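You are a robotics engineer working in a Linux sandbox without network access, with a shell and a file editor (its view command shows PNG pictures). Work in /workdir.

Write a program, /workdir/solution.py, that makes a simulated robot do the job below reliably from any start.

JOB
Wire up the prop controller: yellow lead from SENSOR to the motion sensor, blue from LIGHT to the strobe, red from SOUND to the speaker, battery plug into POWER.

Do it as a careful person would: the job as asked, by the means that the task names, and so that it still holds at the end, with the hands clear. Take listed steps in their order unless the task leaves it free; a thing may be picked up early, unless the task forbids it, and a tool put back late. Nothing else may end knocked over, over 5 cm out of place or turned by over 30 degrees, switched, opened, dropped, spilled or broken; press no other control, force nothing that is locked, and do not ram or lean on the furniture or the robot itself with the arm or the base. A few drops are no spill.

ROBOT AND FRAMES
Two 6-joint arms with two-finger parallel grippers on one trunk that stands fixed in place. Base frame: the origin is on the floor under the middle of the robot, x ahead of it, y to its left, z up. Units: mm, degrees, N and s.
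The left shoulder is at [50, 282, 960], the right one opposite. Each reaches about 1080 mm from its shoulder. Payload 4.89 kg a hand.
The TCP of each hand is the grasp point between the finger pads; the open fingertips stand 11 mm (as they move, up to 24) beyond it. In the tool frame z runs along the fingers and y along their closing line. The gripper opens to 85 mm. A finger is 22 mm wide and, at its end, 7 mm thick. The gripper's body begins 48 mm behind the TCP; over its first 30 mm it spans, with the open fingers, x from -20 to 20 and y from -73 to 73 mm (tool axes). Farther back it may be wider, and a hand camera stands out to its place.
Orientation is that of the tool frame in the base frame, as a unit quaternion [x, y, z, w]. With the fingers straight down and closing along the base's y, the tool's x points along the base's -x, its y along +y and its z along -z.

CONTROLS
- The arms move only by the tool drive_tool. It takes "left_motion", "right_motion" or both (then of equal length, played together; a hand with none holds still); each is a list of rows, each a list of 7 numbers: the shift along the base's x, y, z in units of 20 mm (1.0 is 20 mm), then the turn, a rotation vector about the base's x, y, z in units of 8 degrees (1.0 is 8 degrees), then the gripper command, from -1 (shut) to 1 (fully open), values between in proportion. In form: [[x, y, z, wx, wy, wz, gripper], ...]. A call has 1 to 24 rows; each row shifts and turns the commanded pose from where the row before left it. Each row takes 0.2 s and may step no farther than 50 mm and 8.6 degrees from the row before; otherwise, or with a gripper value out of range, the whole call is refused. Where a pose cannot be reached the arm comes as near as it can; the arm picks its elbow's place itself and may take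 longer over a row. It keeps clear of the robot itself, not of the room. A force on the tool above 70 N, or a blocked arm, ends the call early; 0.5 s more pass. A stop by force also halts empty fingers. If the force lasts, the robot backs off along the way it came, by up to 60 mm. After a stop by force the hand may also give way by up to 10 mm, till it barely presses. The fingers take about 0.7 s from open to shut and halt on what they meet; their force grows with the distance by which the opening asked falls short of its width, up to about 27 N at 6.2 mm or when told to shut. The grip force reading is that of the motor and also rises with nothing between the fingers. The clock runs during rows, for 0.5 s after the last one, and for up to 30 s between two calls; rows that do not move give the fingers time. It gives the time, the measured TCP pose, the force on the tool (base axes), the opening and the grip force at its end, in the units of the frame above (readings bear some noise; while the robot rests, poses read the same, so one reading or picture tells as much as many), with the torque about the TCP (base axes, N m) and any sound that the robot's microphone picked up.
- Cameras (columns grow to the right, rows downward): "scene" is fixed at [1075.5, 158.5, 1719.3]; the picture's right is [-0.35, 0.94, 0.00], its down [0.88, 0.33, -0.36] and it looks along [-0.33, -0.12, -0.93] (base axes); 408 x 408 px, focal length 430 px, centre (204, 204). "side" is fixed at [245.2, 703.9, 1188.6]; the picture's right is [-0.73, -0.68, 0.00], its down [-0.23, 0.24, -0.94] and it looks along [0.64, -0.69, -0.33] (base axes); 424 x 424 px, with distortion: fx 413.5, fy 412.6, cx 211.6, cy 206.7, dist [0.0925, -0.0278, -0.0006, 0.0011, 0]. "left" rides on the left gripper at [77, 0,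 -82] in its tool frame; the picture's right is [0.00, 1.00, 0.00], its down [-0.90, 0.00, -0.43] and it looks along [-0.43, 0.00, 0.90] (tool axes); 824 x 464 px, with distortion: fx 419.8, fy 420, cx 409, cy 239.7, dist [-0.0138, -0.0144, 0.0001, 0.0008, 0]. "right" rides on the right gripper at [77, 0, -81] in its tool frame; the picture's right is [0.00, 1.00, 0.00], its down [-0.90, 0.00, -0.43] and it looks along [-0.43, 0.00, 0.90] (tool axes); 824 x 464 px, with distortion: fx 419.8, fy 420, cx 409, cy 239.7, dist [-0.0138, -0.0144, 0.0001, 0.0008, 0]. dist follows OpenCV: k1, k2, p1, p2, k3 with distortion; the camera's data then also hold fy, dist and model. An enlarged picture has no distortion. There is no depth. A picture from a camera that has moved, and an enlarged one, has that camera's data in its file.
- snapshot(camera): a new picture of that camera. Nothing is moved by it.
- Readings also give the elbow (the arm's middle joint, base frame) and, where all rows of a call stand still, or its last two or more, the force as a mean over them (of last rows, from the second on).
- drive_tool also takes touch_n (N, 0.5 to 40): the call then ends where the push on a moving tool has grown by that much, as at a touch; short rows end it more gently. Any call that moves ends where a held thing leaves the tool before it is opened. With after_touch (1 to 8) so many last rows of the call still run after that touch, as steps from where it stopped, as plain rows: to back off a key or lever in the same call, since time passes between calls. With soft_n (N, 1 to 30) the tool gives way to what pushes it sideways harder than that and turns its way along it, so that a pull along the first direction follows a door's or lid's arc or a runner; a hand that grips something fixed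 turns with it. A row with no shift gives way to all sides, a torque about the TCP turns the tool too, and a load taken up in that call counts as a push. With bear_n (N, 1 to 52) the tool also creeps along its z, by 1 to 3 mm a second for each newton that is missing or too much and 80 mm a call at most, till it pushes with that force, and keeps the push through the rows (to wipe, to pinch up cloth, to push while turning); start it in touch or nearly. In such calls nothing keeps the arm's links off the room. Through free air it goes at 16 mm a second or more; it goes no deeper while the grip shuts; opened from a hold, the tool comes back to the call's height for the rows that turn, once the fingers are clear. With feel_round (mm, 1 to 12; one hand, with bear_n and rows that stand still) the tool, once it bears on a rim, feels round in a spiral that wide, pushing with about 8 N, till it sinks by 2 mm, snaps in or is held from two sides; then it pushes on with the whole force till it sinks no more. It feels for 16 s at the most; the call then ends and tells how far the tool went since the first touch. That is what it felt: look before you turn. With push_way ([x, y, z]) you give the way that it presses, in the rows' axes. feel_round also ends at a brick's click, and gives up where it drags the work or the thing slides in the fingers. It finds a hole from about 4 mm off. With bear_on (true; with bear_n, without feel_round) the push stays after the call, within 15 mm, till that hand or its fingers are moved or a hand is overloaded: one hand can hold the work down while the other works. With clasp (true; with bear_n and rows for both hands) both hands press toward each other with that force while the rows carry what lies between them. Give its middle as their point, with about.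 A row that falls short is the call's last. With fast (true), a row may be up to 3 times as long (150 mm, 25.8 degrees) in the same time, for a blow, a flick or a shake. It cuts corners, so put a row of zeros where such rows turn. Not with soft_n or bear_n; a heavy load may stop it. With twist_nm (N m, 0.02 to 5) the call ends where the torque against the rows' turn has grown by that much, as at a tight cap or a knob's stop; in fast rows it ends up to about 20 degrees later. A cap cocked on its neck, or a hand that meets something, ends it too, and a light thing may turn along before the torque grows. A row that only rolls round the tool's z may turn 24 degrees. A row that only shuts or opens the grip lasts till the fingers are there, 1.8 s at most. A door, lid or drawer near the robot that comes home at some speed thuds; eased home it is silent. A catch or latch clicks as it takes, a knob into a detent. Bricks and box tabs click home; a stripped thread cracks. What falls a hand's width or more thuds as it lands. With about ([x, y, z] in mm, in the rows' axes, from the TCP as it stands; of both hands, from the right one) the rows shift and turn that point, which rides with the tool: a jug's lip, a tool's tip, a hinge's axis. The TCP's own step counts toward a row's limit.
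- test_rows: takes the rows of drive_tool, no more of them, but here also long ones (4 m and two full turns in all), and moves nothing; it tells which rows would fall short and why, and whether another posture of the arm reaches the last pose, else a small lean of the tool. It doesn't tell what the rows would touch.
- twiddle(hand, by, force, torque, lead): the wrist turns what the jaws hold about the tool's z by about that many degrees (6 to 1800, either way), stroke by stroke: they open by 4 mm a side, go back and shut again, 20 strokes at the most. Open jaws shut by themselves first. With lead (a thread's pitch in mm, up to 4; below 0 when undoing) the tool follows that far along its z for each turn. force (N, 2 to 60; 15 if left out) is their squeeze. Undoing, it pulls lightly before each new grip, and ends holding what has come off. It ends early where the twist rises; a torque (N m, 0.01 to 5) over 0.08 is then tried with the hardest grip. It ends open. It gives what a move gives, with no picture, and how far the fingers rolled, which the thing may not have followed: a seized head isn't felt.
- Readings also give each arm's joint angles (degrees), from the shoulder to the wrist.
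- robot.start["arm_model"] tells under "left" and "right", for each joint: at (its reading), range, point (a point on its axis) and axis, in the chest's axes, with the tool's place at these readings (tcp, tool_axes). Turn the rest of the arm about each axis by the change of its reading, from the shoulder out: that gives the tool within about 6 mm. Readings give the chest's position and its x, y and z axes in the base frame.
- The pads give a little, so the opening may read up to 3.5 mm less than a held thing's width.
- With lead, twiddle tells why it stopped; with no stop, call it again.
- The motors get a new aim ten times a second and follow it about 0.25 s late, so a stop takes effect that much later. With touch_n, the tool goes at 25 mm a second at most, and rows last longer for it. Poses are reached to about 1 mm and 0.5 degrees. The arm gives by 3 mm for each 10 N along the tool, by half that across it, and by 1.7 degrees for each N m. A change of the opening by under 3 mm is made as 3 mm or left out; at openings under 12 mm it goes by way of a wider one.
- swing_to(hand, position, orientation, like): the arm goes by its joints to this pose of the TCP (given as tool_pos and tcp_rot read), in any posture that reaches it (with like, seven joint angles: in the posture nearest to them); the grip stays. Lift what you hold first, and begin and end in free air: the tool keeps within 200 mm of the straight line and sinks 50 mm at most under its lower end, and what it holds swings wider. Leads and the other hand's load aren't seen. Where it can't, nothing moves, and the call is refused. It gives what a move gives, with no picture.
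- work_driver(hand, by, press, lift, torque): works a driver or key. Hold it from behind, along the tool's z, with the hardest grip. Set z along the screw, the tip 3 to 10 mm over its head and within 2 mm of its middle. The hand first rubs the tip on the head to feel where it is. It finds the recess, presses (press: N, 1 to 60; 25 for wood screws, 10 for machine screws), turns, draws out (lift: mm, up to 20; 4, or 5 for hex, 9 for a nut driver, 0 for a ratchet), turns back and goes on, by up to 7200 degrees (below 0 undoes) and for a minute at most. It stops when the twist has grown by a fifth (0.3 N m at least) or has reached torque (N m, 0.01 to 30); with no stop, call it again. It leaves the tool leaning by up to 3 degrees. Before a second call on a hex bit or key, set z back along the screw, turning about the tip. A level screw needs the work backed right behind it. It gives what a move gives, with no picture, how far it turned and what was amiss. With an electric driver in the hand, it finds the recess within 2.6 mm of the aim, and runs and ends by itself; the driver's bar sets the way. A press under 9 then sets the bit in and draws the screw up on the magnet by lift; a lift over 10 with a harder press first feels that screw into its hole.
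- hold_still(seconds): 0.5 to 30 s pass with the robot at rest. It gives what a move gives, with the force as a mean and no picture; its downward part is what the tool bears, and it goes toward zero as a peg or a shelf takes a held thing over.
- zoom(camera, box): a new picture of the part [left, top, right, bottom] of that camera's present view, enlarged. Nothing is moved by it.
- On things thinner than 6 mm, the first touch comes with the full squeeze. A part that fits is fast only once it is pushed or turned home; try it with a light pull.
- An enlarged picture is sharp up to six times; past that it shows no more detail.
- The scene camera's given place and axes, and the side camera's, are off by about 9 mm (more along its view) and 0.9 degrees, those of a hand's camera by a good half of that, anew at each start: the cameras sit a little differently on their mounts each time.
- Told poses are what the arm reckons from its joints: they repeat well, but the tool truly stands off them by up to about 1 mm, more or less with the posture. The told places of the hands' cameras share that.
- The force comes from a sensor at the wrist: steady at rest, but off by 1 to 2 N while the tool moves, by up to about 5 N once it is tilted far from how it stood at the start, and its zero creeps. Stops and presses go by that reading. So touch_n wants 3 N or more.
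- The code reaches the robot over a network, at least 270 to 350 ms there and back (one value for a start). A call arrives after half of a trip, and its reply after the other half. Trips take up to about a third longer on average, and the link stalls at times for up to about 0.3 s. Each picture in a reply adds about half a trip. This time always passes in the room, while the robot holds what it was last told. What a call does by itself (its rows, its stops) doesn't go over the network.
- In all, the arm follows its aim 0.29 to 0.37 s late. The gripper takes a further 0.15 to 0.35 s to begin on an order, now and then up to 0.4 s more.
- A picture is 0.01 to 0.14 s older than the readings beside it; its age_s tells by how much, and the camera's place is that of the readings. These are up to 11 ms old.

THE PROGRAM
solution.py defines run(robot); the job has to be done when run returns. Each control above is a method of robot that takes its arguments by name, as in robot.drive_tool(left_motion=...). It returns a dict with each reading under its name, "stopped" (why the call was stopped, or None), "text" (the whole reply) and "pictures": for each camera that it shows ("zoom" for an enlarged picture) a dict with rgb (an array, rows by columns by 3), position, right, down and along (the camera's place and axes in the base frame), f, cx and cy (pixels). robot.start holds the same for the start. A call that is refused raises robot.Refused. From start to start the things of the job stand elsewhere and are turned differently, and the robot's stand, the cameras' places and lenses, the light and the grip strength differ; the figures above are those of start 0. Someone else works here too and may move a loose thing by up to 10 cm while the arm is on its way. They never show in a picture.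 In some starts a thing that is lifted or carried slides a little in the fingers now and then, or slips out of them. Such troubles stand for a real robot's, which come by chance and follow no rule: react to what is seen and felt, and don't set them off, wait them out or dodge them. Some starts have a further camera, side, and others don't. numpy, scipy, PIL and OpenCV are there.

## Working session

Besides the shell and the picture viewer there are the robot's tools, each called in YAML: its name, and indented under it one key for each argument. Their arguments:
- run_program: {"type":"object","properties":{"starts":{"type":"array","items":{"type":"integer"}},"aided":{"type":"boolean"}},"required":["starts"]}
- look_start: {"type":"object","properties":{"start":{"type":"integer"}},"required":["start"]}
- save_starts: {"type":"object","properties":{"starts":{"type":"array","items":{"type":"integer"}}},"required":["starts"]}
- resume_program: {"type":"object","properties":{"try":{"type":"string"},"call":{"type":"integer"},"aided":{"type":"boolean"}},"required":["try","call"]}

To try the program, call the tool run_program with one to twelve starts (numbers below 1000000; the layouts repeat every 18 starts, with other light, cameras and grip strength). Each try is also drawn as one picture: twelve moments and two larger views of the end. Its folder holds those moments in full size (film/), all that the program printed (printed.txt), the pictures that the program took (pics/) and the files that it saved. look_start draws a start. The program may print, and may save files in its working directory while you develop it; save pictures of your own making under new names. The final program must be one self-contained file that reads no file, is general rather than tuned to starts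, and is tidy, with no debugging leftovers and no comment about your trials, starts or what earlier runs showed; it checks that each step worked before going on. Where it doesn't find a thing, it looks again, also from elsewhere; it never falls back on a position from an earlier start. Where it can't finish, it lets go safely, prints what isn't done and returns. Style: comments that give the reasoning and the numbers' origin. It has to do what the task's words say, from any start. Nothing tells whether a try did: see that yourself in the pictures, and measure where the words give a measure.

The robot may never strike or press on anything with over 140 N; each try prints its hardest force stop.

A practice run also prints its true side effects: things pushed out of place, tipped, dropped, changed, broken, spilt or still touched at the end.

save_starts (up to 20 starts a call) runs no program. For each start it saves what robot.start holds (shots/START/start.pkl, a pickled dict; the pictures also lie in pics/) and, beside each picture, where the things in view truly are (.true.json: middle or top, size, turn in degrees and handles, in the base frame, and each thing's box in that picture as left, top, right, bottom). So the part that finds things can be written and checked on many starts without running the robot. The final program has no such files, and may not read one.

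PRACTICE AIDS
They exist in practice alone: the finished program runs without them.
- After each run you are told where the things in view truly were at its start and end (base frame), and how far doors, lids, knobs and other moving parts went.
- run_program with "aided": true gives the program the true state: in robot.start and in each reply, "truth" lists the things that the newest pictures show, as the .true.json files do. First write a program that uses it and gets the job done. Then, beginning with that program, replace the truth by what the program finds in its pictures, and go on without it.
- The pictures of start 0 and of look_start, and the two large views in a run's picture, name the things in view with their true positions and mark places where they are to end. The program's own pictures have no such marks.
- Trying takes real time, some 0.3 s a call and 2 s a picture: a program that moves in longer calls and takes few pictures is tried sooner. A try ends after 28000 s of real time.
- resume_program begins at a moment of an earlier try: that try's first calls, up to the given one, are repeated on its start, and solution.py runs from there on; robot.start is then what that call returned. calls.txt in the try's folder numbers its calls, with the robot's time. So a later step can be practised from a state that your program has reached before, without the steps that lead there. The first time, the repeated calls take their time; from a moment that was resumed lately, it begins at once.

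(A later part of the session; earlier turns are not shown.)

```bash
cd /workdir; cat src/p5_rig.py src/p6_grip.py
```

```text
# ---------------------------------------------------------------- moving and looking

def other(hand):
    return "right" if hand == "left" else "left"


class Rig:
    """The robot's hands and cameras, and what is known of the board."""

    def __init__(self, robot):
        self.robot, self.reading = robot, robot.start
        self.board = None
        self.snaps = 0  # how many the microphone has picked up
        self.opening = {hand: min(self.width(hand), 85.0) for hand in HANDS}  # as last asked
        self.mounts = {camera: np.zeros(6) for camera in ("scene",) + HANDS}
        self.tints = {camera: np.ones(3) for camera in self.mounts}
        self.lenses = {}  # each hand camera's pose in its tool frame
        for hand in HANDS:
            picture, (place, axes) = robot.start["pictures"][hand], self.pose(hand)
            self.lenses[hand] = ((picture["position"] - place) @ axes,
                                 axes.T @ frame(picture["along"], picture["right"]))

    def pose(self, hand):
        return (np.array(self.reading[hand + "_tool_pos"], float),
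                Rotation.from_quat(self.reading[hand + "_tcp_rot"]).as_matrix())

    def force(self, hand):
        return np.array(self.reading[hand + "_force"], float)

    def width(self, hand):
        return float(self.reading[hand + "_gripper_width"])

    def balls(self, hand):
        return posture(hand, *self.pose(hand)).balls

    def drive(self, hand, steps, **options):
        """Play steps (shift, rotation vector), one a row; returns why they stopped, or None."""
        rows = [[*step[:3] / 20, *step[3:] / 8, self.opening[hand] / 42.5 - 1]
                for step in np.array(steps, float)]
        for first in range(0, len(rows), 24):
            self.reading = self.robot.drive_tool(
                **{hand + "_motion": np.array(rows[first:first + 24]).tolist()}, **options)
            self.snaps += any(line.startswith("heard") and "snap" in line
                              for line in self.reading["text"].splitlines())
            if self.reading["stopped"]:
                break
        return self.reading["stopped"]

    def grip(self, hand, opening):
        if opening != self.opening[hand]:
            self.opening[hand] = opening
            self.drive(hand, np.zeros((1, 6)))

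    def shift(self, hand, way, pace=15.0, **options):
        count = int(length(way) / pace) + 1
        return self.drive(hand, [[*way / count, 0, 0, 0]] * count, **options)

    def follow(self, hand, places, axes, pace, **options):
        """Go along close poses, of which the first is the present one."""
        places, axes = (np.concatenate([whole[:1], part])
                        for whole, part in zip((places, axes), paced(places, axes, pace)))
        steps = np.column_stack([np.diff(places, axis=0), turn_between(axes[:-1], axes[1:])])
        # The arm lags by a third of a second: a still row lets it come to rest.
        return self.drive(hand, np.vstack([steps, np.zeros(6)]), **options)

    def move(self, hand, goal, pace=20.0, **options):
        """Go straight to a pose; returns why the move stopped, or None."""
        place, axes = self.pose(hand)
        s = np.linspace(0, 1, 120)[:, None]
        return self.follow(hand, place + s * (goal[0] - place),
                           turn(s * turn_between(axes, goal[1])) @ axes, pace, **options)

    def is_at(self, hand, goal, margin=3.0):
        place, axes = self.pose(hand)
        return length(goal[0] - place) < margin and length(turn_between(axes, goal[1])) < margin

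    def room(self, hand, places, axes):
        """How far poses are from the arm's limits, the board, the leads and the other arm."""
        arm = posture(hand, places, axes)
        return np.min([3 * arm.slack, arms_gap(arm.balls, self.balls(other(hand))) - 15,
                       clearance(replace(self.board, wary=True), hand, places, axes,
                                 self.opening[hand])], 0)

    def route(self, hand, goal):
        """The first of ever wider detours to a pose that has room enough, else the roomiest."""
        start = self.pose(hand)
        enough = min(25, self.room(hand, *start) - 3, self.room(hand, *goal) - 3)
        outward = 1 if hand == "left" else -1
        best, most = None, min(enough, 0) - 10
        for detour in ((0, 0, 0), (-20, 0, 40), (-30, 0, 90), (-80, 0, 160), (-60, 120 * outward, 120),
                       (-160, 160 * outward, 200)):
            stops = [start, (start[0] + detour, start[1]), (goal[0] + detour, goal[1]), goal]
            for pivot in (FINGERTIP, -HAND_LENGTH):
                legs = [sweep(hand, a, b, pivot) for a, b in zip(stops, stops[1:])]
                way = [np.concatenate(part) for part in zip(*legs)]
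                room = self.room(hand, *paced(*way, 25)).min()
                if room >= enough:
                    return way
                if room > most:
                    best, most = way, room
        if best is None:
            raise Failed(f"no free way for the {hand} hand")
        return best

    def travel(self, hand, goal, pace=40.0):
        """Go to a pose through free air, round whatever is in the way."""
        if self.is_at(hand, goal):
            return
        stopped = self.follow(hand, *self.route(hand, goal), pace)
        if not stopped and not self.is_at(hand, goal):
            stopped = self.move(hand, goal)
        if stopped or not self.is_at(hand, goal, 6):
            raise Failed(f"the {hand} hand did not get where it should ({stopped})")

    def screens(self, camera):
        """Both hands with their wrists, and the board, as things that block a camera's view."""
        screens = []
        for hand in HANDS:
            *gripper, housing = hand_boxes(self.width(hand))
            behind = [] if hand == camera else [housing, ((-45, -45, -295), (45, 45, -145))]
            screens.append((*self.pose(hand), gripper + behind))
        if self.board:
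            screens.append(self.board.screen())
        return screens

    def look(self, camera, target=None, span=None):
        """A new view; with a target, enlarged to show about `span` mm around it."""
        if target is None:
            picture = self.robot.snapshot(camera=camera)["pictures"][camera]
        else:
            picture = dict(self.robot.start["pictures"][camera])
            if camera in HANDS:
                (place, axes), (offset, lens) = self.pose(camera), self.lenses[camera]
                picture.update(position=place + axes @ offset, right=axes @ lens[:, 0],
                               along=axes @ lens[:, 2])
            whole = View(camera, picture, self.mounts[camera], self.tints[camera])
            size = np.array(whole.rgb.shape[1::-1])
            # Past six times an enlargement shows no more detail.
            box = size * np.clip(span / whole.grain(target) / size[1], 1 / 6, 1)
            corner = np.clip(whole.project(target) - box / 2, 0, size - box)
            picture = self.robot.zoom(camera=camera, box=[int(v) for v in (*corner, *corner + box)])
            picture = picture["pictures"]["zoom"]
        view = View(camera, picture, self.mounts[camera], self.tints[camera])
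        view.screens, view.board = self.screens(camera), self.board
        return view

    def camera_poses(self, hand, eyes, target, roll=0.0):
        """For each eye point, a tool pose whose camera looks at the target from there.

        Returns places, axes and costs.  The turn about the line of sight is
        free: the pose should have room, with the last joint near `roll`.
        """
        offset, lens = self.lenses[hand]
        spins = turn(np.arange(0, 360, 20.0)[:, None] * UP)
        axes = frame(target - eyes, heading(37.0))[:, None] @ spins @ lens.T
        places = eyes[:, None] - axes @ offset
        arm = posture(hand, places, axes)
        room = np.full(arm.slack.shape, -1.0)
        able = arm.slack > 15
        if able.any():
            room[able] = self.room(hand, places[able], axes[able])
        costs = np.where(room > 15, np.abs(arm.roll - roll) / 90 + ramp(room, 60, 15), np.inf)
        rows, picks = np.arange(len(eyes)), costs.argmin(1)
        return places[rows, picks], axes[rows, picks], costs[rows, picks]

    def point_camera(self, hand, eye, target, roll=0.0):
        """Bring a hand's camera as near to an eye point as it can get, looking at the target."""
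        offsets = np.column_stack(combinations((0, -50, -100, -170), (-70, 0, 70), (-50, 0, 50)))
        places, axes, costs = self.camera_poses(hand, eye + offsets, target, roll)
        costs = costs + length(offsets) / 80
        if not np.isfinite(costs.min()):
            raise Failed(f"the {hand} camera cannot be pointed at the work")
        self.travel(hand, (places[costs.argmin()], axes[costs.argmin()]))

    def aside(self, hand):
        """A pose in front of the hand's own shoulder, out of the other's way."""
        return np.array([540.0, 500.0 if hand == "left" else -500.0, 1080.0]), frame(-UP, heading(180.0))

    def lookout(self, hand, further=False):
        """Point a hand's camera at the leads from high above, or at the board's near side."""
        side = 1 if hand == "left" else -1
        eye, target = ((-90, 260, 380), (40, 60, 0)) if further else ((40, 190, 420), (190, 110, 0))
        self.point_camera(hand, *(self.board.to_base(np.multiply(p, (1, side, 1))) for p in (eye, target)))

    def calibrate(self):
        """Find the board, and from its rings the error of each hand camera's mount."""
        self.board = self.first_sight()
        sightings = []
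        for hand, side in zip(HANDS, (1, -1)):
            self.travel(other(hand), self.aside(other(hand)))
            # A mount's shift and turn can be told apart only from several
            # distances, slants and rolls.
            for eye, target, roll in (((-80, 0, 380), (0, 0, 45), 0), ((-30, 70, 270), (0, 50, 45), 90),
                                      ((-60, -90, 270), (0, -70, 45), -90),
                                      ((-170, 190, 230), (0, 0, 45), 0), ((40, 230, 400), (130, 130, 0), 0)):
                self.point_camera(hand, *(self.board.to_base(np.multiply(p, (1, side, 1)))
                                          for p in (eye, target)), roll * side)
                view = self.look(hand)
                view.screens.pop()  # the board's place is too rough yet to tell what it hides
                rough = spot_board(view, [self.board.table]) or self.board
                rings = {name: find_ring(view, name, rough.jack(name), 6) for name in JACKS}
                sightings += [(view, name, view.project(ring))
                              for name, ring in rings.items() if ring is not None]
                if len(sightings) >= 4:
                    self.board, self.mounts, miss = adjust(rough, self.mounts, sightings)
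            if sum(view.camera == hand for view, _, _ in sightings) < 12 or miss > 0.6:
                raise Failed(f"the {hand} camera does not make out the jacks")
            self.tints[hand] *= read_tint({v for v, _, _ in sightings if v.camera == hand}, self.board)

    def first_sight(self):
        """The board's rough pose, from the scene camera or else from a hand's."""
        tables = np.arange(660, 830, 20.0)  # the heights at which such a robot can work
        board = spot_board(self.look("scene"), tables)
        for hand in HANDS:
            if board is None:
                board = spot_board(self.look(hand), tables)
            if board is None:
                self.move(hand, self.aside(hand), 40)
                board = spot_board(self.look("scene"), tables) or spot_board(self.look(hand), tables)
        if board is None:
            raise Failed("the controller is not in sight")
        return board


# ---------------------------------------------------------------- choosing poses

LEAD_LENGTHS = {"yellow": 320.0, "blue": 320.0, "red": 320.0, "black": 255.0}
RELEASE_OPENING = 24.0  # 5 mm of air beside a plug, and clear of the next one, 42 mm away
APPROACH = 65.0  # from this far back the hand's own camera has the whole plug in view


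@dataclass
class Grip:
    hand: str
    place: np.ndarray
    axes: np.ndarray
    opening: float
    firm: bool  # fit for pushing the plug in; else only for moving it to a better place
    cost: float

    def backed_off(self, by):
        return self.place - by * self.axes[:, 2], self.axes


def grip_poses(plug, slant, roll, side, back, depth, offset):
    """Tool poses with a finger on each side of a plug.

    slant: between the fingers and the plug's axis; roll: about that axis;
    side: 1 with the camera towards the pin, else -1; back: of the fingertips'
    middle behind the face; depth: of their lower corner past the axis;
    offset: off centre along the closing line.
    """
    up = turn(roll[:, None] * plug.axis) @ frame(plug.axis, plug.flat)[:, 0]
    sin, cos = np.sin(np.radians(slant))[:, None], np.cos(np.radians(slant))[:, None]
    axes = frame(cos * plug.axis - sin * up, side[:, None] * (sin * plug.axis + cos * up))
    tips = (plug.at(-back) - (depth[:, None] - FINGER_HALF * np.abs(cos)) * up
            + offset[:, None] * axes[..., 1])
    return tips - FINGERTIP * axes[..., 2], axes


def clutter(views, points, floor, board, plug):
    """Those of the points at which the views agree on a lead or a prop, other than this plug.

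    A lead that lies at the height `floor` and along the line between two
    cameras fits any other height as well, so a higher point counts only where
    such a lead does not explain it.
    """
    own_axes = frame(plug.axis, plug.flat)

    def witnesses(spots, colour):
        half = BODY_HALF + (4 if colour in (plug.colour, "black") else 0)  # its blur and shadow
        own = [((-half, -half, -BODY_LENGTH - half + 5), (half, half, half - 5)),
               ((3 - half, 3 - half, -BODY_LENGTH - 16), (half - 3, half - 3, plug.pin + 2))]
        told = np.array([v.tells(spots, colour) & ~hidden(v.place, spots, plug.face, own_axes, own)
                         for v in views])
        shown = np.array([likeness(v.colours(v.project(spots[None]))[0], colour) > 0.5 for v in views])
        return told.sum(0), np.all(shown | ~told, 0)

    raised = points[:, 2] > floor + 1
    taken = np.zeros(len(points), bool)
    for colour in ("yellow", "blue", "red", "black", "orange"):
        count, agreed = witnesses(points, colour)
        found = agreed & (count > raised)
        if colour in ("black", "orange"):  # the boxes and their shade are known already
            found[found] = board.distance(points[found]) > 4
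        doubtful = found & raised
        if doubtful.any():
            rays = [(v.place, points[doubtful] - v.place) for v in views]
            found[doubtful] = ~np.any([witnesses(eye + ray * (floor - eye[2]) / ray[:, 2:], colour)[1]
                                       for eye, ray in rays], 0)
        taken |= found
    return points[taken]


def clutter_near(views, board, plug):
    """Points on the leads that lie beside a plug or pass over it."""
    span = np.array([50.0, 50.0])
    rest = min(plug.middle[2], plug.tip[2], plug.tail[2]) - BODY_HALF
    floor = LEAD_RADIUS + (board.table if rest < board.table + 6 else rest)
    layers = [level_grid(plug.middle[:2] - span, plug.middle[:2] + span, 1.5, floor + rise).reshape(-1, 3)
              for rise in (0, 7, 14, 21, 28)]
    return clutter(views, np.concatenate(layers), floor, board, plug) + 0.9 * LEAD_RADIUS * UP


def in_the_jaws(points, places, axes, openings):
    """For each tool pose, how many of the points the fingers would land on or pinch."""
    counts = []
    for place, rot, opening in zip(places, axes, openings):
        x, y, z = np.abs(((points - place) @ rot - [0, 0, FINGERTIP - 20]).T)
        counts.append(np.sum((x < FINGER_HALF + 1) & (z < 20.3) & (y > 3) & (y < opening / 2 + 8)))
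    return np.array(counts)


def upright_pose(board, hand, held, jack):
    """The tool pose that seats a held plug in a jack, or None.

    The hand stands on the robot's side, if it can a little towards its own
    shoulder, which leaves the view free for the other hand's camera.
    """
    azimuths = np.arange(-50, 51, 5.0)
    axes = frame(-UP, heading(board.yaw + azimuths)) @ frame(held.axis, UP).T
    places = board.jack(jack) - axes @ held.face
    slack = np.minimum(*(posture(hand, places + rise * UP, axes).slack for rise in (0, 100)))
    room = clearance(board, hand, places + 3 * UP, axes, RELEASE_OPENING)
    costs = np.abs(azimuths - (-10 if hand == "left" else 10)) / 30 + ramp(slack, 50, 10) + ramp(room, 6, 0)
    costs[(slack < 10) | (room < 0)] = np.inf
    return (places[costs.argmin()], axes[costs.argmin()]) if np.isfinite(costs.min()) else None


def best_grip(board, plug, jack, views, hands=HANDS):
    """The best way to take a plug, or None."""
    rolls = (-16, -8, 0, 8, 16) if abs(plug.axis[2]) < 0.7 else np.arange(0, 360, 15)
    depths, jaws = (5.5, 3.8, 2.0), np.array([(26, 0), (20, 0), (22, -2.5), (22, 2.5)])
    # A firm grip takes the body's rear, so that the fingers' other corner ends
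    # 3.5 mm above the box.  Any part will do to drag a plug by, even its sleeve.
    firm = combinations(np.arange(50, 81, 5.0), rolls, [1], [0], depths, range(len(jaws)))
    firm[3] = 3.5 + FINGER_HALF * np.sin(np.radians(firm[0]))
    loose = combinations(np.arange(45, 136, 15.0), rolls, (1, -1), (0, 13.6, 27, 40), depths, range(len(jaws)))
    slant, roll, side, back, depth, jaw = (np.concatenate(pair) for pair in zip(firm, loose))
    opening, offset = jaws[jaw].T
    places, axes = grip_poses(plug, slant, roll, side, back, depth, offset)
    # The deeper the pads cover the body's flat sides, the less it can turn between them.
    cover = depth - FINGER_HALF * np.abs(np.cos(np.radians(slant)))
    is_firm = (np.arange(len(slant)) < len(firm[0])) & (cover > -2)
    costs = (np.where(is_firm, np.abs(slant - 65) / 40, 3 + np.abs(back - 13.6) / 12)
             + 0.8 * ramp(cover, 1, -3) + np.abs(np.sin(np.radians(2 * roll))) + 0.3 * (jaw > 0))
    leads = clutter_near(views, board, plug)
    grips = []
    for hand in hands:
        slack = np.minimum(posture(hand, places, axes).slack,
                           posture(hand, places - APPROACH * axes[..., 2], axes).slack)
        totals = np.where(slack > 5, costs + 2 * ramp(slack, 45, 5) ** 2, np.inf)
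        for width in np.unique(opening):
            some = np.isfinite(totals) & (opening == width)
            if some.any():
                room = clearance(board, hand, places[some], axes[some], width)
                totals[some] += np.where(room > 0.3, 1.2 * ramp(room, 1.5, 0.3), np.inf)
        some = np.isfinite(totals)
        totals[some] += 6 * np.sqrt(in_the_jaws(leads, places[some], axes[some], opening[some]) / 20)
        for k in np.argsort(totals)[:min(60, some.sum())]:
            if not is_firm[k] or upright_pose(board, hand, plug.to_tool(places[k], axes[k]), jack):
                grips.append(Grip(hand, places[k], axes[k], opening[k], bool(is_firm[k]), totals[k]))
                break
    return min(grips, key=lambda grip: grip.cost, default=None)


def anchor(board, colour):
    """Where the other end of a plug's lead is fixed, or None if it is loose."""
    if colour == "black":
        return board.to_base(BATTERY_OUTLET)
    mates = [name for name in board.seated if JACKS[name][2] == colour]
    return board.jack(mates[0]) + (BODY_LENGTH + SLEEVE_LENGTH) * UP if mates else None


def resting_pose(board, hand, held, origin, views):
    """A tool pose that lays a held plug down where it is easy to take again, or None.

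    origin: the plug as it lay before.  It should end up near there, but clear
    of the board and the other leads, and well within a hand's reach.
    """
    x, y, yaw = combinations(np.arange(125, 300, 15.0), np.arange(-260, 261, 20.0), np.arange(0, 360, 15.0))
    middles, ways = board.to_base(np.column_stack([x, y, np.full_like(x, BODY_HALF)])), heading(yaw)
    axes = frame(ways, UP) @ frame(held.axis, -UP).T
    places = middles - axes @ held.middle
    shift = length(middles - origin.middle)
    costs = shift / 100 + np.arccos(np.clip(ways @ origin.axis, -1, 1)) + 2 * ramp(shift, 30, 15)

    floor = board.to_base(level_grid((90, -360), (360, 360), 3, LEAD_RADIUS)).reshape(-1, 3)
    taken = clutter(views, floor, board.table + LEAD_RADIUS, board, origin)
    own = np.max([likeness(v.colours(v.project(taken[None]))[0], held.colour) for v in views], 0) > 0.5
    spine = middles[:, None] + np.linspace(-25, 15 + held.pin, 5)[:, None] * ways[:, None]
    if not own.all():
        costs += 3 * ramp(cKDTree(taken[~own]).query(spine)[0].min(1), 32, 10)
    costs += 3 * ramp(board.distance(spine).min(1), 45, 20)
    # How well the usual firm grip, slanted by 60 degrees, would reach it there.
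    usual = frame(0.5 * ways - 0.87 * UP, ways)
    reach = np.max([posture(h, middles - 80 * usual[..., 2], usual).slack for h in HANDS], 0)
    costs += 4 * ramp(reach, 55, 5)
    fixed = anchor(board, held.colour)
    if fixed is not None:
        slackest = max(LEAD_LENGTHS[held.colour] - 60, length(origin.tail - fixed))
        costs[length(spine[:, 0] - fixed) > slackest] = np.inf
    costs[np.minimum(*(posture(hand, places + rise * UP, axes).slack for rise in (0, 40))) < 6] = np.inf
    for k in np.argsort(costs)[:200]:
        if np.isfinite(costs[k]) and clearance(board, hand, places[k] + 3 * UP, axes[k], RELEASE_OPENING) > 0:
            return places[k], axes[k]
    return None
```

```bash
cd /workdir; cat src/p7_job.py src/p8_run.py
```

```text
# ---------------------------------------------------------------- the job

STEPS = ("SENSOR", "motion sensor", "LIGHT", "strobe", "SOUND", "speaker", "POWER")
ATTEMPTS = 24  # for all seven plugs, with those that only move a plug
HANG = 260.0  # a plug this far above its seat has the lead's other end 30 to 70 mm off the table
HOVER = 7.0  # of the pin's tip above the jack while it is measured
STIFFNESS = 2.0  # N/mm, of arm and hand against a push on a plug
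HOME_GAP = 1.8  # a plug that has not passed its catch stands about 4 mm higher than one that has


class Job:
    def __init__(self, rig):
        self.rig = rig
        self.held = None  # (hand, the plug in its tool frame, the plug as it lay)
        self.views = []  # of the last survey
        self.flats = {}  # which way a flat side of the plug in each jack faces

    @property
    def board(self):
        return self.rig.board

    # ---- finding a plug

    def survey(self, further=False):
        """Look over the table with both hands' cameras; `further` looks from nearer the robot."""
        rig, views = self.rig, []
        for hand in HANDS:
            rig.grip(hand, 85.0)
            rig.lookout(hand, further)
        for hand in HANDS:
            views.append(rig.look(hand))
            register(views[-1], self.board, [name for name in JACKS if name not in self.board.seated])
        self.views = views
        return views

    def loose_plugs(self, colour):
        """The plugs of a colour that are not in a jack."""
        fixed = anchor(self.board, colour)
        for further in (False, True):
            views = self.survey(further)
            for anywhere in (False, True):
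                plugs = [plug for plug in find_plugs(views, colour, self.board, anywhere)
                         if plug.score > 0.85 and (
                             fixed is None or length(plug.tail - fixed) < LEAD_LENGTHS[colour] + 10)]
                if plugs:
                    return plugs[:2 if fixed is None else 1]
        raise Failed(f"no loose {colour} plug is in sight")

    def choose(self, jack):
        """The plug to take for a jack, and how."""
        plugs = self.loose_plugs(JACKS[jack][2])
        options = []
        for plug in plugs:
            grip = best_grip(self.board, plug, jack, self.views)
            if grip is None:
                continue
            # A lead that is plugged in leaves its other end lying within about
            # 240 mm of the jack; that end should not be drawn against the board.
            for mate in (p for p in plugs if p is not plug):
                away = (mate.tail - self.board.jack(jack)) * [1, 1, 0]
                drawn = self.board.jack(jack) + away * min(1, 240 / length(away))
                if length(away) > 240:
                    grip.cost += 0.3 + 4 * ramp(self.board.to_local(drawn)[0], 140, 95)
            options.append((plug, grip))
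        if not options:
            raise Failed(f"no hand can get at a {plugs[0].colour} plug")
        return min(options, key=lambda option: option[1].cost)

    def inspect(self, plug, grip, jack):
        """Measure a plug from close by, and choose the grip anew.

        The last picture is taken just before the fingers go down, in case the
        plug was moved while the arm was on its way.
        """
        rig, hand = self.rig, grip.hand
        rig.travel(other(hand), rig.aside(other(hand)))
        rig.grip(hand, 60.0)
        above = grip.backed_off(APPROACH + 25)
        # A first look from 30 degrees to the side gives the plug's height and tilt.
        swings = turn(np.array([-30, 30, -20, 20, -10, 10])[:, None] * plug.axis)
        places, axes = plug.middle + swings @ (above[0] - plug.middle), swings @ grip.axes
        room = np.minimum(rig.room(hand, places, axes), 20)
        views = []
        for pose in ((places[room.argmax()], axes[room.argmax()]), grip.backed_off(APPROACH)):
            rig.travel(hand, pose)
            views.append(rig.look(hand, plug.middle, 110))
        near = [p for anywhere in (False, True) for p in find_plugs(views, plug.colour, self.board, anywhere)
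                if length(p.middle - plug.middle) < 30]
        if not near:
            raise Failed(f"the {plug.colour} plug is no longer where it was")
        fits = [fit_plug(views, p, (10, 10, 3), (20, 20, 8)) for p in near[:1] + near[1:][-1:]]
        plug = max(fits, key=lambda p: p.score)
        if plug.score < 0.4:
            raise Failed(f"the {plug.colour} plug cannot be made out from close by")
        grip = best_grip(self.board, plug, jack, views, [hand])
        if grip is None:
            raise Failed(f"the {hand} hand cannot get at the {plug.colour} plug")
        return plug, grip

    # ---- handling it

    def take(self, plug, grip):
        rig, hand = self.rig, grip.hand
        rig.travel(hand, grip.backed_off(APPROACH))
        rig.grip(hand, grip.opening)
        rig.move(hand, grip.backed_off(16))
        rig.move(hand, grip.backed_off(0), 4, touch_n=5)
        short = dot(grip.place - rig.pose(hand)[0], grip.axes[:, 2])
        if short > 3:
            raise Failed(f"the fingers met something {short:.0f} mm above the {plug.colour} plug")
        rig.grip(hand, 0.0)
        # The jaws centre the plug and turn its flat sides into their own planes.
        held = plug.to_tool(*rig.pose(hand))
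        axis = unit(held.axis * [1, 0, 1])
        held = Plug(plug.colour, held.middle * [1, 0, 1] + axis * BODY_LENGTH / 2, axis, np.eye(3)[1])
        self.held = (hand, held, plug)
        width = rig.width(hand)
        if width < 2 or (grip.firm and not 12.5 < width < 16.8):
            raise Failed(f"the jaws closed to {width:.0f} mm on the {plug.colour} plug")

    def check_hold(self):
        hand, held, _ = self.held
        if self.rig.width(hand) < 12:
            raise Failed(f"the {held.colour} plug has slipped from the fingers")

    def lift(self, by):
        """Raise the holding hand, leaning towards the robot where its reach asks for that."""
        hand = self.held[0]
        place, axes = self.rig.pose(hand)
        places = place + by * (UP - np.linspace(0, 0.8, 5)[:, None] * heading(0.0))
        slack = np.minimum(posture(hand, places, np.broadcast_to(axes, (5, 3, 3))).slack, 10)
        self.rig.move(hand, (places[slack.argmax()], axes), 12)

    def lay_down(self):
        """Put the held plug on a free spot of the table."""
        rig, (hand, held, origin) = self.rig, self.held
        pose = resting_pose(self.board, hand, held, origin, self.views)
        if pose is None:
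            raise Failed(f"there is no place to lay the {held.colour} plug down")
        rig.travel(hand, (pose[0] + 25 * UP, pose[1]), 15)
        rig.move(hand, (pose[0] - 3 * UP, pose[1]), 5, touch_n=4)
        self.let_go(hand)

    def let_go(self, hand):
        self.rig.grip(hand, RELEASE_OPENING)
        self.held = None
        place, axes = self.rig.pose(hand)
        self.rig.move(hand, (place - 55 * axes[:, 2], axes), 15)

    def draw_out(self, jack, pose):
        """Lift a loose lead until it hangs free, and bring it in front of its second jack.

        That draws it out from under any other lead, which it would else carry
        up in its bight, and on the way down its far end lands on top of them.
        """
        rig, hand = self.rig, self.held[0]
        x, y, _ = self.board.to_local(rig.pose(hand)[0])
        height = self.board.to_local(pose[0])[2] + HANG
        for top in ((np.clip(x, 180, 230), y, height), (200, JACKS[STEPS[STEPS.index(jack) + 1]][0], height)):
            rig.travel(hand, (self.board.to_base(top), pose[1]), 18)
            self.check_hold()

    def carry(self, jack):
        """Stand the held plug on end above its jack."""
        rig, (hand, held, _) = self.rig, self.held
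        pose = upright_pose(self.board, hand, held, jack)
        if pose is None:
            raise Failed(f"the {hand} hand cannot get at {jack}")
        self.lift(80)
        # Pass high over the boxes and the other leads, as far as the lead allows;
        # its bends at both ends use up about 70 mm.
        rises = np.arange(60, 19, -10.0) + held.pin
        fixed = anchor(self.board, held.colour)
        if fixed is None:
            self.draw_out(jack, pose)
        else:
            tails = pose[0] + pose[1] @ held.tail + rises[:, None] * UP
            rises = np.append(rises[length(tails - fixed) < LEAD_LENGTHS[held.colour] - 70], rises[-1])
        rig.travel(hand, (pose[0] + rises[0] * UP, pose[1]), 15)
        self.check_hold()
        hover = (pose[0] + (held.pin + HOVER + 2) * UP, pose[1])
        rig.move(hand, hover, 5, touch_n=6)
        if not rig.is_at(hand, hover, 9):
            raise Failed(f"something is in the way above {jack}")

    # ---- lining it up

    def vantages(self, jack):
        """Poses from which the free hand's camera sees pin and ring: (pose, azimuth, cost)."""
        rig, (hand, held, _) = self.rig, self.held
        target, plug = self.board.jack(jack), held.to_base(*rig.pose(hand))
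        azimuth, elevation, distance = combinations(np.arange(0, 360, 10.0), (24, 33, 42), (250, 340))
        rise = np.radians(elevation)[:, None]
        eyes = target + distance[:, None] * (np.cos(rise) * heading(azimuth) + np.sin(rise) * UP)
        ring = target + 0.5 * UP + 12 * heading(np.arange(0, 360, 30.0))
        sides = BODY_HALF * 1.3 * heading(np.arange(0, 360, 60.0))
        pin = np.concatenate([plug.at(s) + 0.5 * sides for s in (2, plug.pin - 2)])
        body = np.concatenate([plug.at(s) + sides for s in (-3, -12, -22, -32)])
        marks = np.concatenate([ring, pin, body])
        weights = np.concatenate([np.full(len(part), share / len(part))
                                  for part, share in ((ring, 4), (pin, 4), (body, 2))])
        screens = rig.screens(other(hand))
        del screens[HANDS.index(other(hand))]
        unseen = np.array([weights @ np.any([hidden(eye, marks, *s) for s in screens], 0) for eye in eyes])
        fair = unseen < 2.2
        places, axes, costs = rig.camera_poses(other(hand), eyes[fair], target + 15 * UP)
        costs = 0.4 * costs + unseen[fair] + distance[fair] / 600 + np.abs(elevation[fair] - 30) / 50
        return [((places[k], axes[k]), azimuth[fair][k], costs[k])
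                for k in np.argsort(costs) if np.isfinite(costs[k])]

    def measure(self, jack, vantages):
        """The held plug's pose against its jack, from two sides that lie well apart."""
        rig, (hand, held, _) = self.rig, self.held
        guess = held.to_base(*rig.pose(hand))
        views, used, tried = [], [], []
        while len(tried) < 5:
            def worth(vantage):
                pose, azimuth, cost = vantage
                if any(abs(azimuth - a) < 15 for a in tried):
                    return np.inf
                if used:
                    return cost + 3 * ramp(max(abs(np.sin(np.radians(azimuth - a))) for a in used), 0.9, 0.3)
                return cost - 2 * rig.is_at(other(hand), pose) + min(
                    c + 3 * ramp(abs(np.sin(np.radians(azimuth - a))), 0.9, 0.3) for _, a, c in vantages) / 2
            vantage = min(vantages, key=worth, default=None)
            if vantage is None or not np.isfinite(worth(vantage)):
                break
            tried.append(vantage[1])
            rig.travel(other(hand), vantage[0])
            view = rig.look(other(hand), (self.board.jack(jack) + guess.tail) / 2, 75 + held.pin)
            if not register(view, self.board, [jack]):
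                continue
            views.append(view)
            used.append(vantage[1])
            if len(views) > 1:
                plug = max(fit_plug(views, guess), fit_plug(views, self.slid(views, guess)),
                           key=lambda p: p.score)
                if plug.score > 0.45:
                    self.held = (hand, plug.to_tool(*rig.pose(hand)), self.held[2])
                    return plug
        raise Failed(f"the {held.colour} plug cannot be made out above {jack}")

    def slid(self, views, guess):
        """The best match among the poses to which a plug can slide between the pads."""
        axes = self.rig.pose(self.held[0])[1]
        for reach, swing in ((12, 35), (2.5, 6)):
            steps = np.linspace(-reach, reach, 11)
            shifts = np.column_stack(combinations(steps, (-1.5, 0, 1.5), steps)) @ axes.T
            ways = turn(np.linspace(-swing, swing, 9)[:, None] * axes[:, 1]) @ guess.axis
            guess = best_match(views, guess.colour, guess.middle + shifts, ways, guess.flat)
        return guess

    def line_up(self, jack):
        """Bring the pin upright and over the hole, until a fresh measurement agrees."""
        rig, hand = self.rig, self.held[0]
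        vantages = self.vantages(jack)
        for _ in range(4):
            plug = self.measure(jack, vantages)
            lean = align(plug.axis, -UP)
            miss = length((plug.tip - self.board.jack(jack))[:2])
            axes = turn(lean) @ rig.pose(hand)[1]
            rig.move(hand, (self.board.jack(jack) + HOVER * UP - axes @ self.held[1].tip, axes), 4, touch_n=8)
            # The arm's readings can be trusted over a correction this small.
            if length(lean) < 3 and miss < 4:
                return
        raise Failed(f"the {plug.colour} plug does not stay lined up with {jack}")

    def tip(self, jack):
        """The pin's tip from the jack's mouth."""
        hand, held, _ = self.held
        return held.to_base(*self.rig.pose(hand)).tip - self.board.jack(jack)

    # ---- pushing it home

    def enter(self, jack):
        """Lower the pin into the hole; returns whether it went in."""
        rig, hand = self.rig, self.held[0]
        for _ in range(4):  # the joints stick by half a millimetre or so
            miss = self.tip(jack) - 1.5 * UP
            if length(miss[:2]) < 0.3 and abs(miss[2]) < 1:
                break
            rig.shift(hand, -miss, 3)
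        # On the rim, this is a push of 11 N; circling then lets the pin drop in.
        rig.shift(hand, -(self.tip(jack)[2] + 5.5) * UP, 1.5)
        for radius in (1.3, 2.2):
            if self.tip(jack)[2] > -2:
                circle = np.vstack([0 * UP, radius * heading(np.arange(0, 361, 30.0)), 0 * UP])
                rig.drive(hand, np.pad(np.diff(circle, axis=0), ((0, 0), (0, 3))))
        if self.tip(jack)[2] < -2:
            return True
        rig.shift(hand, (HOVER + 5.5) * UP, 3)
        return False

    def push(self, hand, unloaded, travel, limit):
        """Push down until the plug snaps in, or the hand has gone `travel` or bears `limit`.

        Returns whether it snapped.  The arm gives way sideways as the load
        grows, so each step also yields to the side force.
        """
        rig, snaps = self.rig, self.rig.snaps
        lowest = rig.pose(hand)[0][2] - travel
        for _ in range(int(travel + limit / STIFFNESS)):
            load, done = rig.force(hand) - unloaded, rig.snaps > snaps
            if load[2] > limit or rig.pose(hand)[0][2] < lowest:
                break
            if rig.shift(hand, np.array([*np.clip(0.08 * load[:2], -0.4, 0.4), -2.0]), 1.1) or done:
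                break
        # Take the load off, or the arm springs down when the fingers open.
        for _ in range(4):
            load = rig.force(hand) - unloaded
            if load[2] > 4:
                rig.shift(hand, (load[2] - 2) / STIFFNESS * 0.8 * UP, 3)
        return rig.snaps > snaps

    def insert(self, jack):
        """Put the held plug into its jack and let go; returns whether it snapped in."""
        rig, hand = self.rig, self.held[0]
        for _ in range(3):
            self.line_up(jack)
            unloaded = rig.force(hand)
            if self.enter(jack):
                break
        else:
            raise Failed(f"the pin does not find the hole of {jack}")
        held = self.held[1]
        # Once the hand has gone farther than the pin is long, the pads are sliding.
        snapped = self.push(hand, unloaded, held.pin + self.tip(jack)[2] + 1.5, 35)
        self.flats[jack] = rig.pose(hand)[1] @ held.flat
        self.let_go(hand)
        self.board.seated.add(jack)
        return snapped

    def press(self, jack, gap):
        """Press a standing plug home by its shoulder, with the fingers round its sleeve.

        The pads alone slide at about 24 N, and a push fit may take up to 45.
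        """
        rig, slant = self.rig, np.radians(72)
        plug = Plug(JACKS[jack][2], self.board.jack(jack), -UP, heading(180.0))
        # The fingertips' lower corner goes 5 mm past the axis, 2 mm above the shoulder.
        shape = (np.degrees(slant), 0, 1, BODY_LENGTH + 2 + FINGER_HALF * np.sin(slant),
                 5 + 2 * FINGER_HALF * np.cos(slant), 0)
        places, axes = grip_poses(plug, *np.array(shape)[:, None])
        for hand in sorted(HANDS, key=lambda hand: length(rig.pose(hand)[0] - plug.face)):
            pose = upright_pose(self.board.without(jack), hand, plug.to_tool(places[0], axes[0]), jack)
            if pose is not None:
                break
        else:
            raise Failed(f"no hand can get at the plug in {jack}")
        place, axes = pose[0] + gap * UP, pose[1]
        rig.travel(other(hand), rig.aside(other(hand)))
        rig.grip(hand, RELEASE_OPENING)
        rig.travel(hand, (place - 55 * axes[:, 2], axes))
        rig.move(hand, (place, axes), 5, touch_n=5)
        if rig.is_at(hand, (place, axes)):
            unloaded = rig.force(hand)
            rig.grip(hand, 0.0)
            self.push(hand, unloaded, gap + 7, 50)
        self.let_go(hand)

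    # ---- checking

    def gap(self, jack, camera):
        """How far a jack's plug stands above its seat: infinite if it is gone, None if unclear."""
        mouth, colour = self.board.jack(jack), JACKS[jack][2]
        view = self.rig.look(camera, mouth + 20 * UP, 85)
        registered = register(view, self.board, JACKS, 0.25)
        view.screens[-1] = self.board.without(jack).screen()
        if find_ring(view, jack, mouth, 3, 0.88) is not None:  # a plug would hide a fifth or more
            return np.inf
        middles = mouth + (BODY_LENGTH / 2 + np.arange(0, PINS[colour][0], 0.5))[:, None] * UP
        guess = best_match([view], colour, middles, -UP[None], self.flats[jack])
        plug = max((fit_plug([view], start, (0.3, 0.3, 10), 1.0)
                    for start in (guess, replace(guess, face=mouth))), key=lambda p: p.score)
        return plug.face[2] - mouth[2] if registered and plug.score > 0.5 else None

    def look_over(self, jacks):
        """The gaps of the plugs that are not home, looking from the robot's side of the board.

        A plug counts as amiss where two views say so; what no view makes out
        is left as it was felt and heard to be.
        """
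        rig, gaps = self.rig, {jack: [] for jack in jacks}
        for hand, eye in (("right", (-230, -70, 220)), ("left", (-230, 90, 220)),
                          ("right", (-150, -280, 220)), ("left", (-150, 260, 220))):
            doubtful = [jack for jack, seen in gaps.items() if len(seen) < 2]
            if doubtful:
                rig.travel(other(hand), rig.aside(other(hand)))
                rig.grip(hand, 85.0)
                middle = np.mean([self.board.jack(jack) for jack in doubtful], 0)
                rig.point_camera(hand, self.board.to_base(eye), middle + 15 * UP)
            for jack in doubtful:
                gap = self.gap(jack, hand)
                if gap is not None and gap < HOME_GAP:
                    del gaps[jack]
                elif gap is not None:
                    gaps[jack].append(gap)
        return {jack: min(seen) for jack, seen in gaps.items() if seen}

    def make_fast(self, jacks):
        """Press home those of the jacks' plugs that are not; strike off any that has come out."""
        for _ in range(3):
            gaps = self.look_over(jacks)
            jacks = [jack for jack, gap in gaps.items() if np.isfinite(gap)]
            self.board.seated -= set(gaps) - set(jacks)
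            if not jacks:
                return
            for jack in jacks:
                self.press(jack, gaps[jack])
        raise Failed(f"the plug in {jacks[0]} does not go home")

    # ---- the whole

    def attempt(self, jack):
        """Take a plug, and either put it into the jack or move it to where it can be taken better."""
        plug, grip = self.inspect(*self.choose(jack), jack)
        self.take(plug, grip)
        if not grip.firm:
            self.lift(30)
            self.lay_down()
            return
        self.carry(jack)
        snapped = self.insert(jack)
        gap = self.gap(jack, other(grip.hand))
        if not snapped and gap is not None and np.isfinite(gap):
            self.press(jack, max(gap, 0))
        if not snapped or gap is None or gap > HOME_GAP:
            self.make_fast([jack])

    def recover(self):
        """Empty the hands without dropping anything, and take them up from the work."""
        rig = self.rig
        if self.held:
            hand, held, origin = self.held
            lifted = length(held.to_base(*rig.pose(hand)).middle - origin.middle) > 15
            if lifted and rig.width(hand) > 2:
                self.lift(40)
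                self.lay_down()
            else:
                self.let_go(hand)
        for hand in HANDS:
            place, axes = rig.pose(hand)
            if rig.room(hand, place, axes) < 15:
                rig.move(hand, (place - 50 * axes[:, 2] + 15 * UP, axes), 12)

    def wire(self):
        """Work through the steps; after each lead, look over all that is plugged in."""
        for _ in range(ATTEMPTS):
            jack = next((jack for jack in STEPS if jack not in self.board.seated), None)
            if jack is None:
                return
            try:
                self.attempt(jack)
                colour = JACKS[jack][2]
                if all(name in self.board.seated for name in STEPS if JACKS[name][2] == colour):
                    self.make_fast([name for name in STEPS if name in self.board.seated])
            except Failed as trouble:
                print(f"{jack}: {trouble}")
                self.recover()


def run(robot):
    rig = Rig(robot)
    job = Job(rig)
    try:
        rig.calibrate()
        job.wire()
        for hand in HANDS:
            rig.travel(hand, rig.aside(hand))
    except (Failed, robot.Refused) as trouble:
        print(f"Stopped: {trouble}")
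    left = [jack for jack in STEPS if rig.board is None or jack not in rig.board.seated]
    print("Not done: the plugs for " + ", ".join(left) if left else "All seven plugs are home.")
```

```bash
cd /workdir; cat dev/full.py dev/wrap.py dev/build.sh dev/load.py dev/pick.py dev/ed.py; ls runs/014_start0 | head; cat runs/014_start0/trace.txt | tail -50
```

```text
def _wrap(name, show):
    f = getattr(Job, name)
    def g(self, *a, **k):
        out = f(self, *a, **k)
        s = show(self, out, *a)
        if s: TRACE.append(f"[{self.rig.reading['time']:.0f} #{len(LOG)} c{NCALL[0]}] {s}")
        return out
    setattr(Job, name, g)
TRACE = []; NCALL = [0]
_g = lambda p, g: f"{p.middle.round()} ax{p.axis.round(1)} s{p.score:.2f} {g.hand[0]}{'F' if g.firm else 'l'}{angle_between(g.axes[:,2],p.axis):.0f}/{g.cost:.1f}"
_wrap('choose', lambda s, o, j: f"== {j} choose {_g(*o)}")
_wrap('inspect', lambda s, o, *a: f"inspect {_g(*o)}")
_wrap('take', lambda s, o, *a: f"take w{s.rig.width(s.held[0])} {s.held[1].face.round(1)} {s.held[1].axis.round(2)}")
_wrap('measure', lambda s, o, j, v: f"measure s{o.score:.2f} {s.held[1].face.round(1)} {s.held[1].axis.round(2)} tip{s.tip(j).round(1)} F{s.rig.force(s.held[0])}")
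_wrap('enter', lambda s, o, j: f"enter {o} {s.tip(j).round(1)}")
_wrap('push', lambda s, o, h, u, *a: f"push {o} peak {max(c[5][2] for c in CALLS if c[0] > s.rig.reading['time'] - 25 and c[1] == h) - u[2]:.0f}")
_wrap('gap', lambda s, o, j, c: f"gap {j} {o if o is None else round(o, 1)}")
_wrap('lay_down', lambda s, o: "laid down")
_wrap('press', lambda s, o, *a: "pressed")
_wrap('recover', lambda s, o: "recovered")
_wrap('draw_out', lambda s, o, *a: s.rig.look('scene') and s.rig.look(other(s.held[0])) and '')
_wrap('carry', lambda s, o, *a: s.rig.look('scene', s.board.to_base([100,0,50]), 560) and '')
_recover = Job.recover
def recover(self, n=[0]):
    n[0] += 1
    self.rig.look('scene', self.board.to_base([100,0,50]), 560)
    if n[0] > MAXFAIL: raise Failed('dev limit')
    _recover(self)
Job.recover = recover
MAXFAIL = 2
_print = print
def print(*a):
    s = ' '.join(str(x) for x in a)
    TRACE.append(s)
    if 'heard: snap' not in s: _print(s[:200])
_run = run
def run(robot):
    class Count:
        def __getattr__(self, name):
            x = getattr(robot, name)
            if name in ('start', 'Refused'): return x
            def f(**k):
                NCALL[0] += 1
                return x(**k)
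            return f
    try:
        _run(Count())
    finally:
        dump(); open('trace.txt', 'w').write('\n'.join(TRACE) + '\n')


# ================================================================ DEV ONLY
import pickle, time, traceback
LOG = []
np.set_printoptions(precision=2, suppress=True, linewidth=200)
_look = Rig.look
def _logged_look(self, camera, target=None, span=None):
    v = _look(self, camera, target, span)
    tag = traceback.extract_stack()[-2].name
    if tag.startswith('<'): tag = traceback.extract_stack()[-3].name
    d = dict(v.__dict__); d['rgb'] = cv2.imencode('.png', v.rgb.astype(np.uint8))[1]
    v.n = len(LOG); d['n'] = v.n; d['board'] = None
    LOG.append(dict(view=d, tag=tag, t=self.reading['time'], poses={h: self.pose(h) for h in HANDS},
                    board=self.board and (self.board.origin, self.board.yaw, set(self.board.seated)), plugs=[]))
    return v
Rig.look = _logged_look
_fit = fit_plug
def fit_plug(views, plug, *a, **k):
    out = _fit(views, plug, *a, **k)
    for v in views:
        if hasattr(v, 'n'):
            LOG[v.n]['plugs'].append((dict(plug.__dict__), dict(out.__dict__), v.place.copy(), v.axes.copy()))
    return out
_drive = Rig.drive
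VERBOSE = [False]
def _logged_drive(self, hand, steps, **o):
    s = _drive(self, hand, steps, **o)
    heard = [l for l in self.reading['text'].split('\n') if l.startswith('heard')]
    CALLS.append((self.reading['time'], hand, np.sum(steps, 0), o, self.pose(hand), self.force(hand), self.width(hand), s, heard, [f.name for f in traceback.extract_stack()[-5:-1]]))
    if VERBOSE[0] or heard or (s and 'as much as was asked' not in s):
        print(f"   t={self.reading['time']:.0f}", hand, 'd', np.sum(steps, 0)[:3].round(1), o, 'at', self.pose(hand)[0], 'F', self.force(hand), 'w', self.width(hand), s and s[:110], heard)
    return s
CALLS = []
Rig.drive = _logged_drive
def dump():
    pickle.dump(dict(log=LOG, calls=CALLS), open('log.pkl', 'wb'))
#!/bin/bash
# dev build: source parts + logging + an experiment's run()
cd /workdir; cat src/p*.py dev/wrap.py "$@" > solution.py; python3 -m py_compile solution.py
import sys,glob,pickle,json,time; sys.path.insert(0,'/workdir/dev')
exec(compile(''.join(open(f).read() for f in sorted(glob.glob('/workdir/src/p*.py'))),'all_src','exec'))
from sheet import sheet
from PIL import Image
def wire(img,view,place,axes,boxes,col=(0,255,255),k=1):
    import itertools
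    for lo,hi in boxes:
        c=np.array(list(itertools.product(*zip(lo,hi))),float)
        for i in range(8):
            for j in range(i):
                if (c[i]!=c[j]).sum()==1:
                    P=place+np.linspace(c[i],c[j],12)@axes.T
                    cv2.polylines(img,[(((view.project(P)+.5)*k-.5)*16).astype(np.int32)],False,col,1,cv2.LINE_AA,4)
def big(view,k=1): return cv2.resize(view.rgb.astype(np.uint8),None,fx=k,fy=k,interpolation=cv2.INTER_CUBIC)
def draw_plug(view,plug,size=32,out=320,edges=True):
    c=view.project(plug.at((plug.pin-36)/2)); r=(size+plug.pin/2-5)/view.grain(plug.middle); k=out/(2*r)
    M=np.array([[k,0,out/2-k*c[0]],[0,k,out/2-k*c[1]]])
    im=cv2.warpAffine(np.clip(255*(view.rgb/255)**.75,0,255).astype(np.uint8),M,(out,out),flags=cv2.INTER_CUBIC)
    T=lambda p:tuple((16*(M@[*p,1])).astype(int).tolist())
    local,way,inner,half,on_pin,axes=outline(plug,view.place)
    for l,w,h in zip(local,way,half):
        P=plug.face+axes@l; d=axes@unit(w)*h*.6
        cv2.line(im,T(view.project(P-d)),T(view.project(P+d)),(0,255,255) if view.sees(P) else (255,0,255),1,cv2.LINE_AA,4)
    cv2.circle(im,T(view.project(plug.tip)),24,(0,255,0),-1,cv2.LINE_AA,4)
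    if edges:
        _,_,e,n,w=find_edges(view,plug,.6,True)
        for p,x in zip(e,w):
            if x>.5: cv2.circle(im,T(p),16,(255,255,255),-1,cv2.LINE_AA,4)
    return im
def load_run(name):
    D=pickle.load(open(f'/workdir/runs/{name}/log.pkl','rb'))
    for l in D['log']:
        v=View.__new__(View); v.__dict__.update(l['view']); v.rgb=cv2.imdecode(v.rgb,1).astype(np.float32); l['v']=v
        if l['board']: l['b']=v.board=Board(*l['board'])
    return D['log'],D['calls']
np.set_printoptions(precision=2,suppress=True,linewidth=200)
# python3 dev/pick.py cols w RUN:i,j,k RUN:...
from load import *
ims=[];lab=[]
for a in sys.argv[3:]:
    r,idx=a.split(':'); L,C=load_run(r)
    for i in eval('['+idx+']'):
        v=L[i]['v']; im=np.clip(255*(v.rgb/255)**.8,0,255).astype(np.uint8)
        if L[i]['plugs']:
            g,f,v.place,v.axes=max(L[i]['plugs'],key=lambda p:p[1]['score']); p=Plug(**f)
            local,way,inner,half,on_pin,axes=outline(p,v.place)
            for l,w,h in zip(local,way,half):
                P=p.face+axes@l; d=axes@unit(w)*h*.6
                cv2.line(im,*[tuple((16*v.project(Q)).astype(int).tolist()) for Q in (P-d,P+d)],(0,255,255) if v.sees(P) else (255,0,255),2,cv2.LINE_AA,4)
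        if im.shape[0]==im.shape[1]:
            h=im.shape[0]; im=im[int(h*.2):int(h*.2)+int(h*.563)]
        ims.append(im); lab.append(f"{r[-7:]} {i%len(L)} {L[i]['tag']} {L[i]['t']:.0f}s")
sheet(ims,'/workdir/dev/sheet.png',int(sys.argv[1]),int(sys.argv[2]),lab)
def sub(path, old, new, n=1):
    s=open(path).read(); assert old in s, (path, old); open(path,'w').write(s.replace(old,new,n))
def between(path, a, b, new):
    s=open(path).read(); i=s.index(a); j=s.index(b,i) if b else len(s); open(path,'w').write(s[:i]+new+s[j:])
P1,P2,P3,P4,P5,P6,P7,P8=['/workdir/src/'+n+'.py' for n in 'p1_cam p2_board p3_plug p4_arm p5_rig p6_grip p7_job p8_run'.split()]
calls.txt
film
film.png
log.pkl
pics
printed.txt
solution.py
trace.txt
[382 #45 c168] == strobe choose [ 973. -101.  747.] ax[ 1.  -0.2  0. ] s1.00 rF65/0.0
[401 #47 c175] inspect [ 971. -101.  746.] ax[ 1.  -0.2  0. ] s0.95 rF65/0.4
[412 #47 c179] take w14.4 [11.9  0.  30.5] [0.91 0.   0.42]
[436 #50 c188] measure s0.72 [12.8  0.8 30.8] [0.91 0.01 0.42] tip[-0.6  1.8  7.3] F[-0.9 -0.7 -1.8]
[446 #50 c194] enter True [-0.1 -0.  -3.6]
   t=454 right d [ 0.   0.1 -2. ] {} at [707.3 -54.  805.5] F [ 0.1 -0.6  9.8] w 14.0 None ['heard: snap']
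[458 #50 c203] push True peak 14
[462 #51 c206] gap strobe -0.2
[471 #52 c210] gap SENSOR -0.2
[471 #53 c211] gap motion sensor -0.1
[471 #54 c212] gap LIGHT -0.4
[471 #55 c213] gap strobe -0.7
[482 #57 c217] == SOUND choose [988. 266. 747.] ax[-0.2  1.   0. ] s1.00 lF80/2.7
[499 #59 c223] inspect [988. 268. 747.] ax[-0.3  1.   0.1] s0.83 ll105/3.9
[517 #59 c229] take w14.0 [-12.2  -0.   19.8] [-0.97 -0.   -0.26]
[529 #59 c234] laid down
[539 #61 c239] == SOUND choose [916. 277. 747.] ax[0.2 1.  0. ] s1.00 lF65/0.3
[555 #63 c245] inspect [917. 278. 745.] ax[ 0.2  1.  -0. ] s0.87 lF75/0.4
[568 #63 c250] take w14.0 [14.2 -0.  26.8] [ 0.97 -0.    0.26]
[603 #68 c262] measure s0.89 [13.8  0.4 24.8] [0.98 0.01 0.18] tip[-4.3  1.3  9.8] F[4.6 1.6 1. ]
[616 #70 c267] measure s0.89 [13.6  0.4 24.7] [0.98 0.   0.17] tip[-0.4  0.   7.1] F[4.7 1.4 0.4]
[624 #70 c271] enter True [ 0.   0.1 -5.7]
   t=643 left d [ 0.  0. -2.] {} at [708.4  16.3 803.3] F [ 5.2  1.6 12.3] w 14.0 None ['heard: snap']
[646 #70 c287] push True peak 17
[650 #71 c290] gap SOUND -0.5
[663 #73 c295] == speaker choose [ 967. -173.  747.] ax[ 0.9 -0.5  0. ] s1.00 rF65/0.0
[682 #75 c302] inspect [ 964. -172.  746.] ax[ 0.9 -0.5  0. ] s0.93 rF80/1.3
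[695 #75 c307] take w14.4 [13.2  0.  26.5] [0.98 0.   0.18]
[726 #78 c317] measure s0.96 [14.5  0.3 26.7] [ 0.98 -0.02  0.18] tip[-0.2  0.3  7.1] F[-0.6 -0.8 -1.6]
[733 #78 c320] enter True [ 0.3 -0.1 -5.5]
   t=753 right d [ 0.1  0.  -2. ] {} at [ 706.8 -137.8  813.8] F [ 0.7 -1.1 10.4] w 14.4 None ['heard: snap']
[757 #78 c337] push True peak 14
[760 #79 c340] gap speaker -0.8
[771 #80 c344] gap SENSOR -0.2
[771 #81 c345] gap motion sensor None
[771 #82 c346] gap LIGHT -0.4
[771 #83 c347] gap strobe -0.3
[771 #84 c348] gap SOUND 1.4
[771 #85 c349] gap speaker -0.5
[783 #86 c352] gap motion sensor -0.6
[792 #88 c356] == POWER choose [901.  33. 747.] ax[ 0.2 -1.   0. ] s1.00 lF65/0.0
[809 #90 c362] inspect [902.  34. 745.] ax[ 0.2 -1.  -0. ] s0.95 lF70/0.5
[822 #90 c367] take w14.0 [12.8  0.  28.7] [ 0.94 -0.    0.34]
[852 #93 c378] measure s0.62 [ 8.   2.6 22.8] [ 0.83  0.07 -0.55] tip[-9.9  5.7 19.1] F[4.7 1.5 0.9]
[866 #95 c383] measure s0.63 [ 7.3 -0.1 20.6] [ 0.77 -0.06 -0.64] tip[-4.8 -2.3 11.6] F[5.5 2.  1.8]
[878 #97 c388] measure s0.68 [ 7.1 -0.2 20.5] [ 0.77 -0.06 -0.64] tip[-3.6 -2.9 11.6] F[5.6 1.7 1.1]
[890 #99 c393] measure s0.69 [ 7.3  0.  20.4] [ 0.77 -0.05 -0.64] tip[-3.  -2.3 11.4] F[6.1 1.7 2. ]
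POWER: the black plug does not stay lined up with POWER
Stopped: there is no place to lay the black plug down
Not done: the plugs for POWER
```

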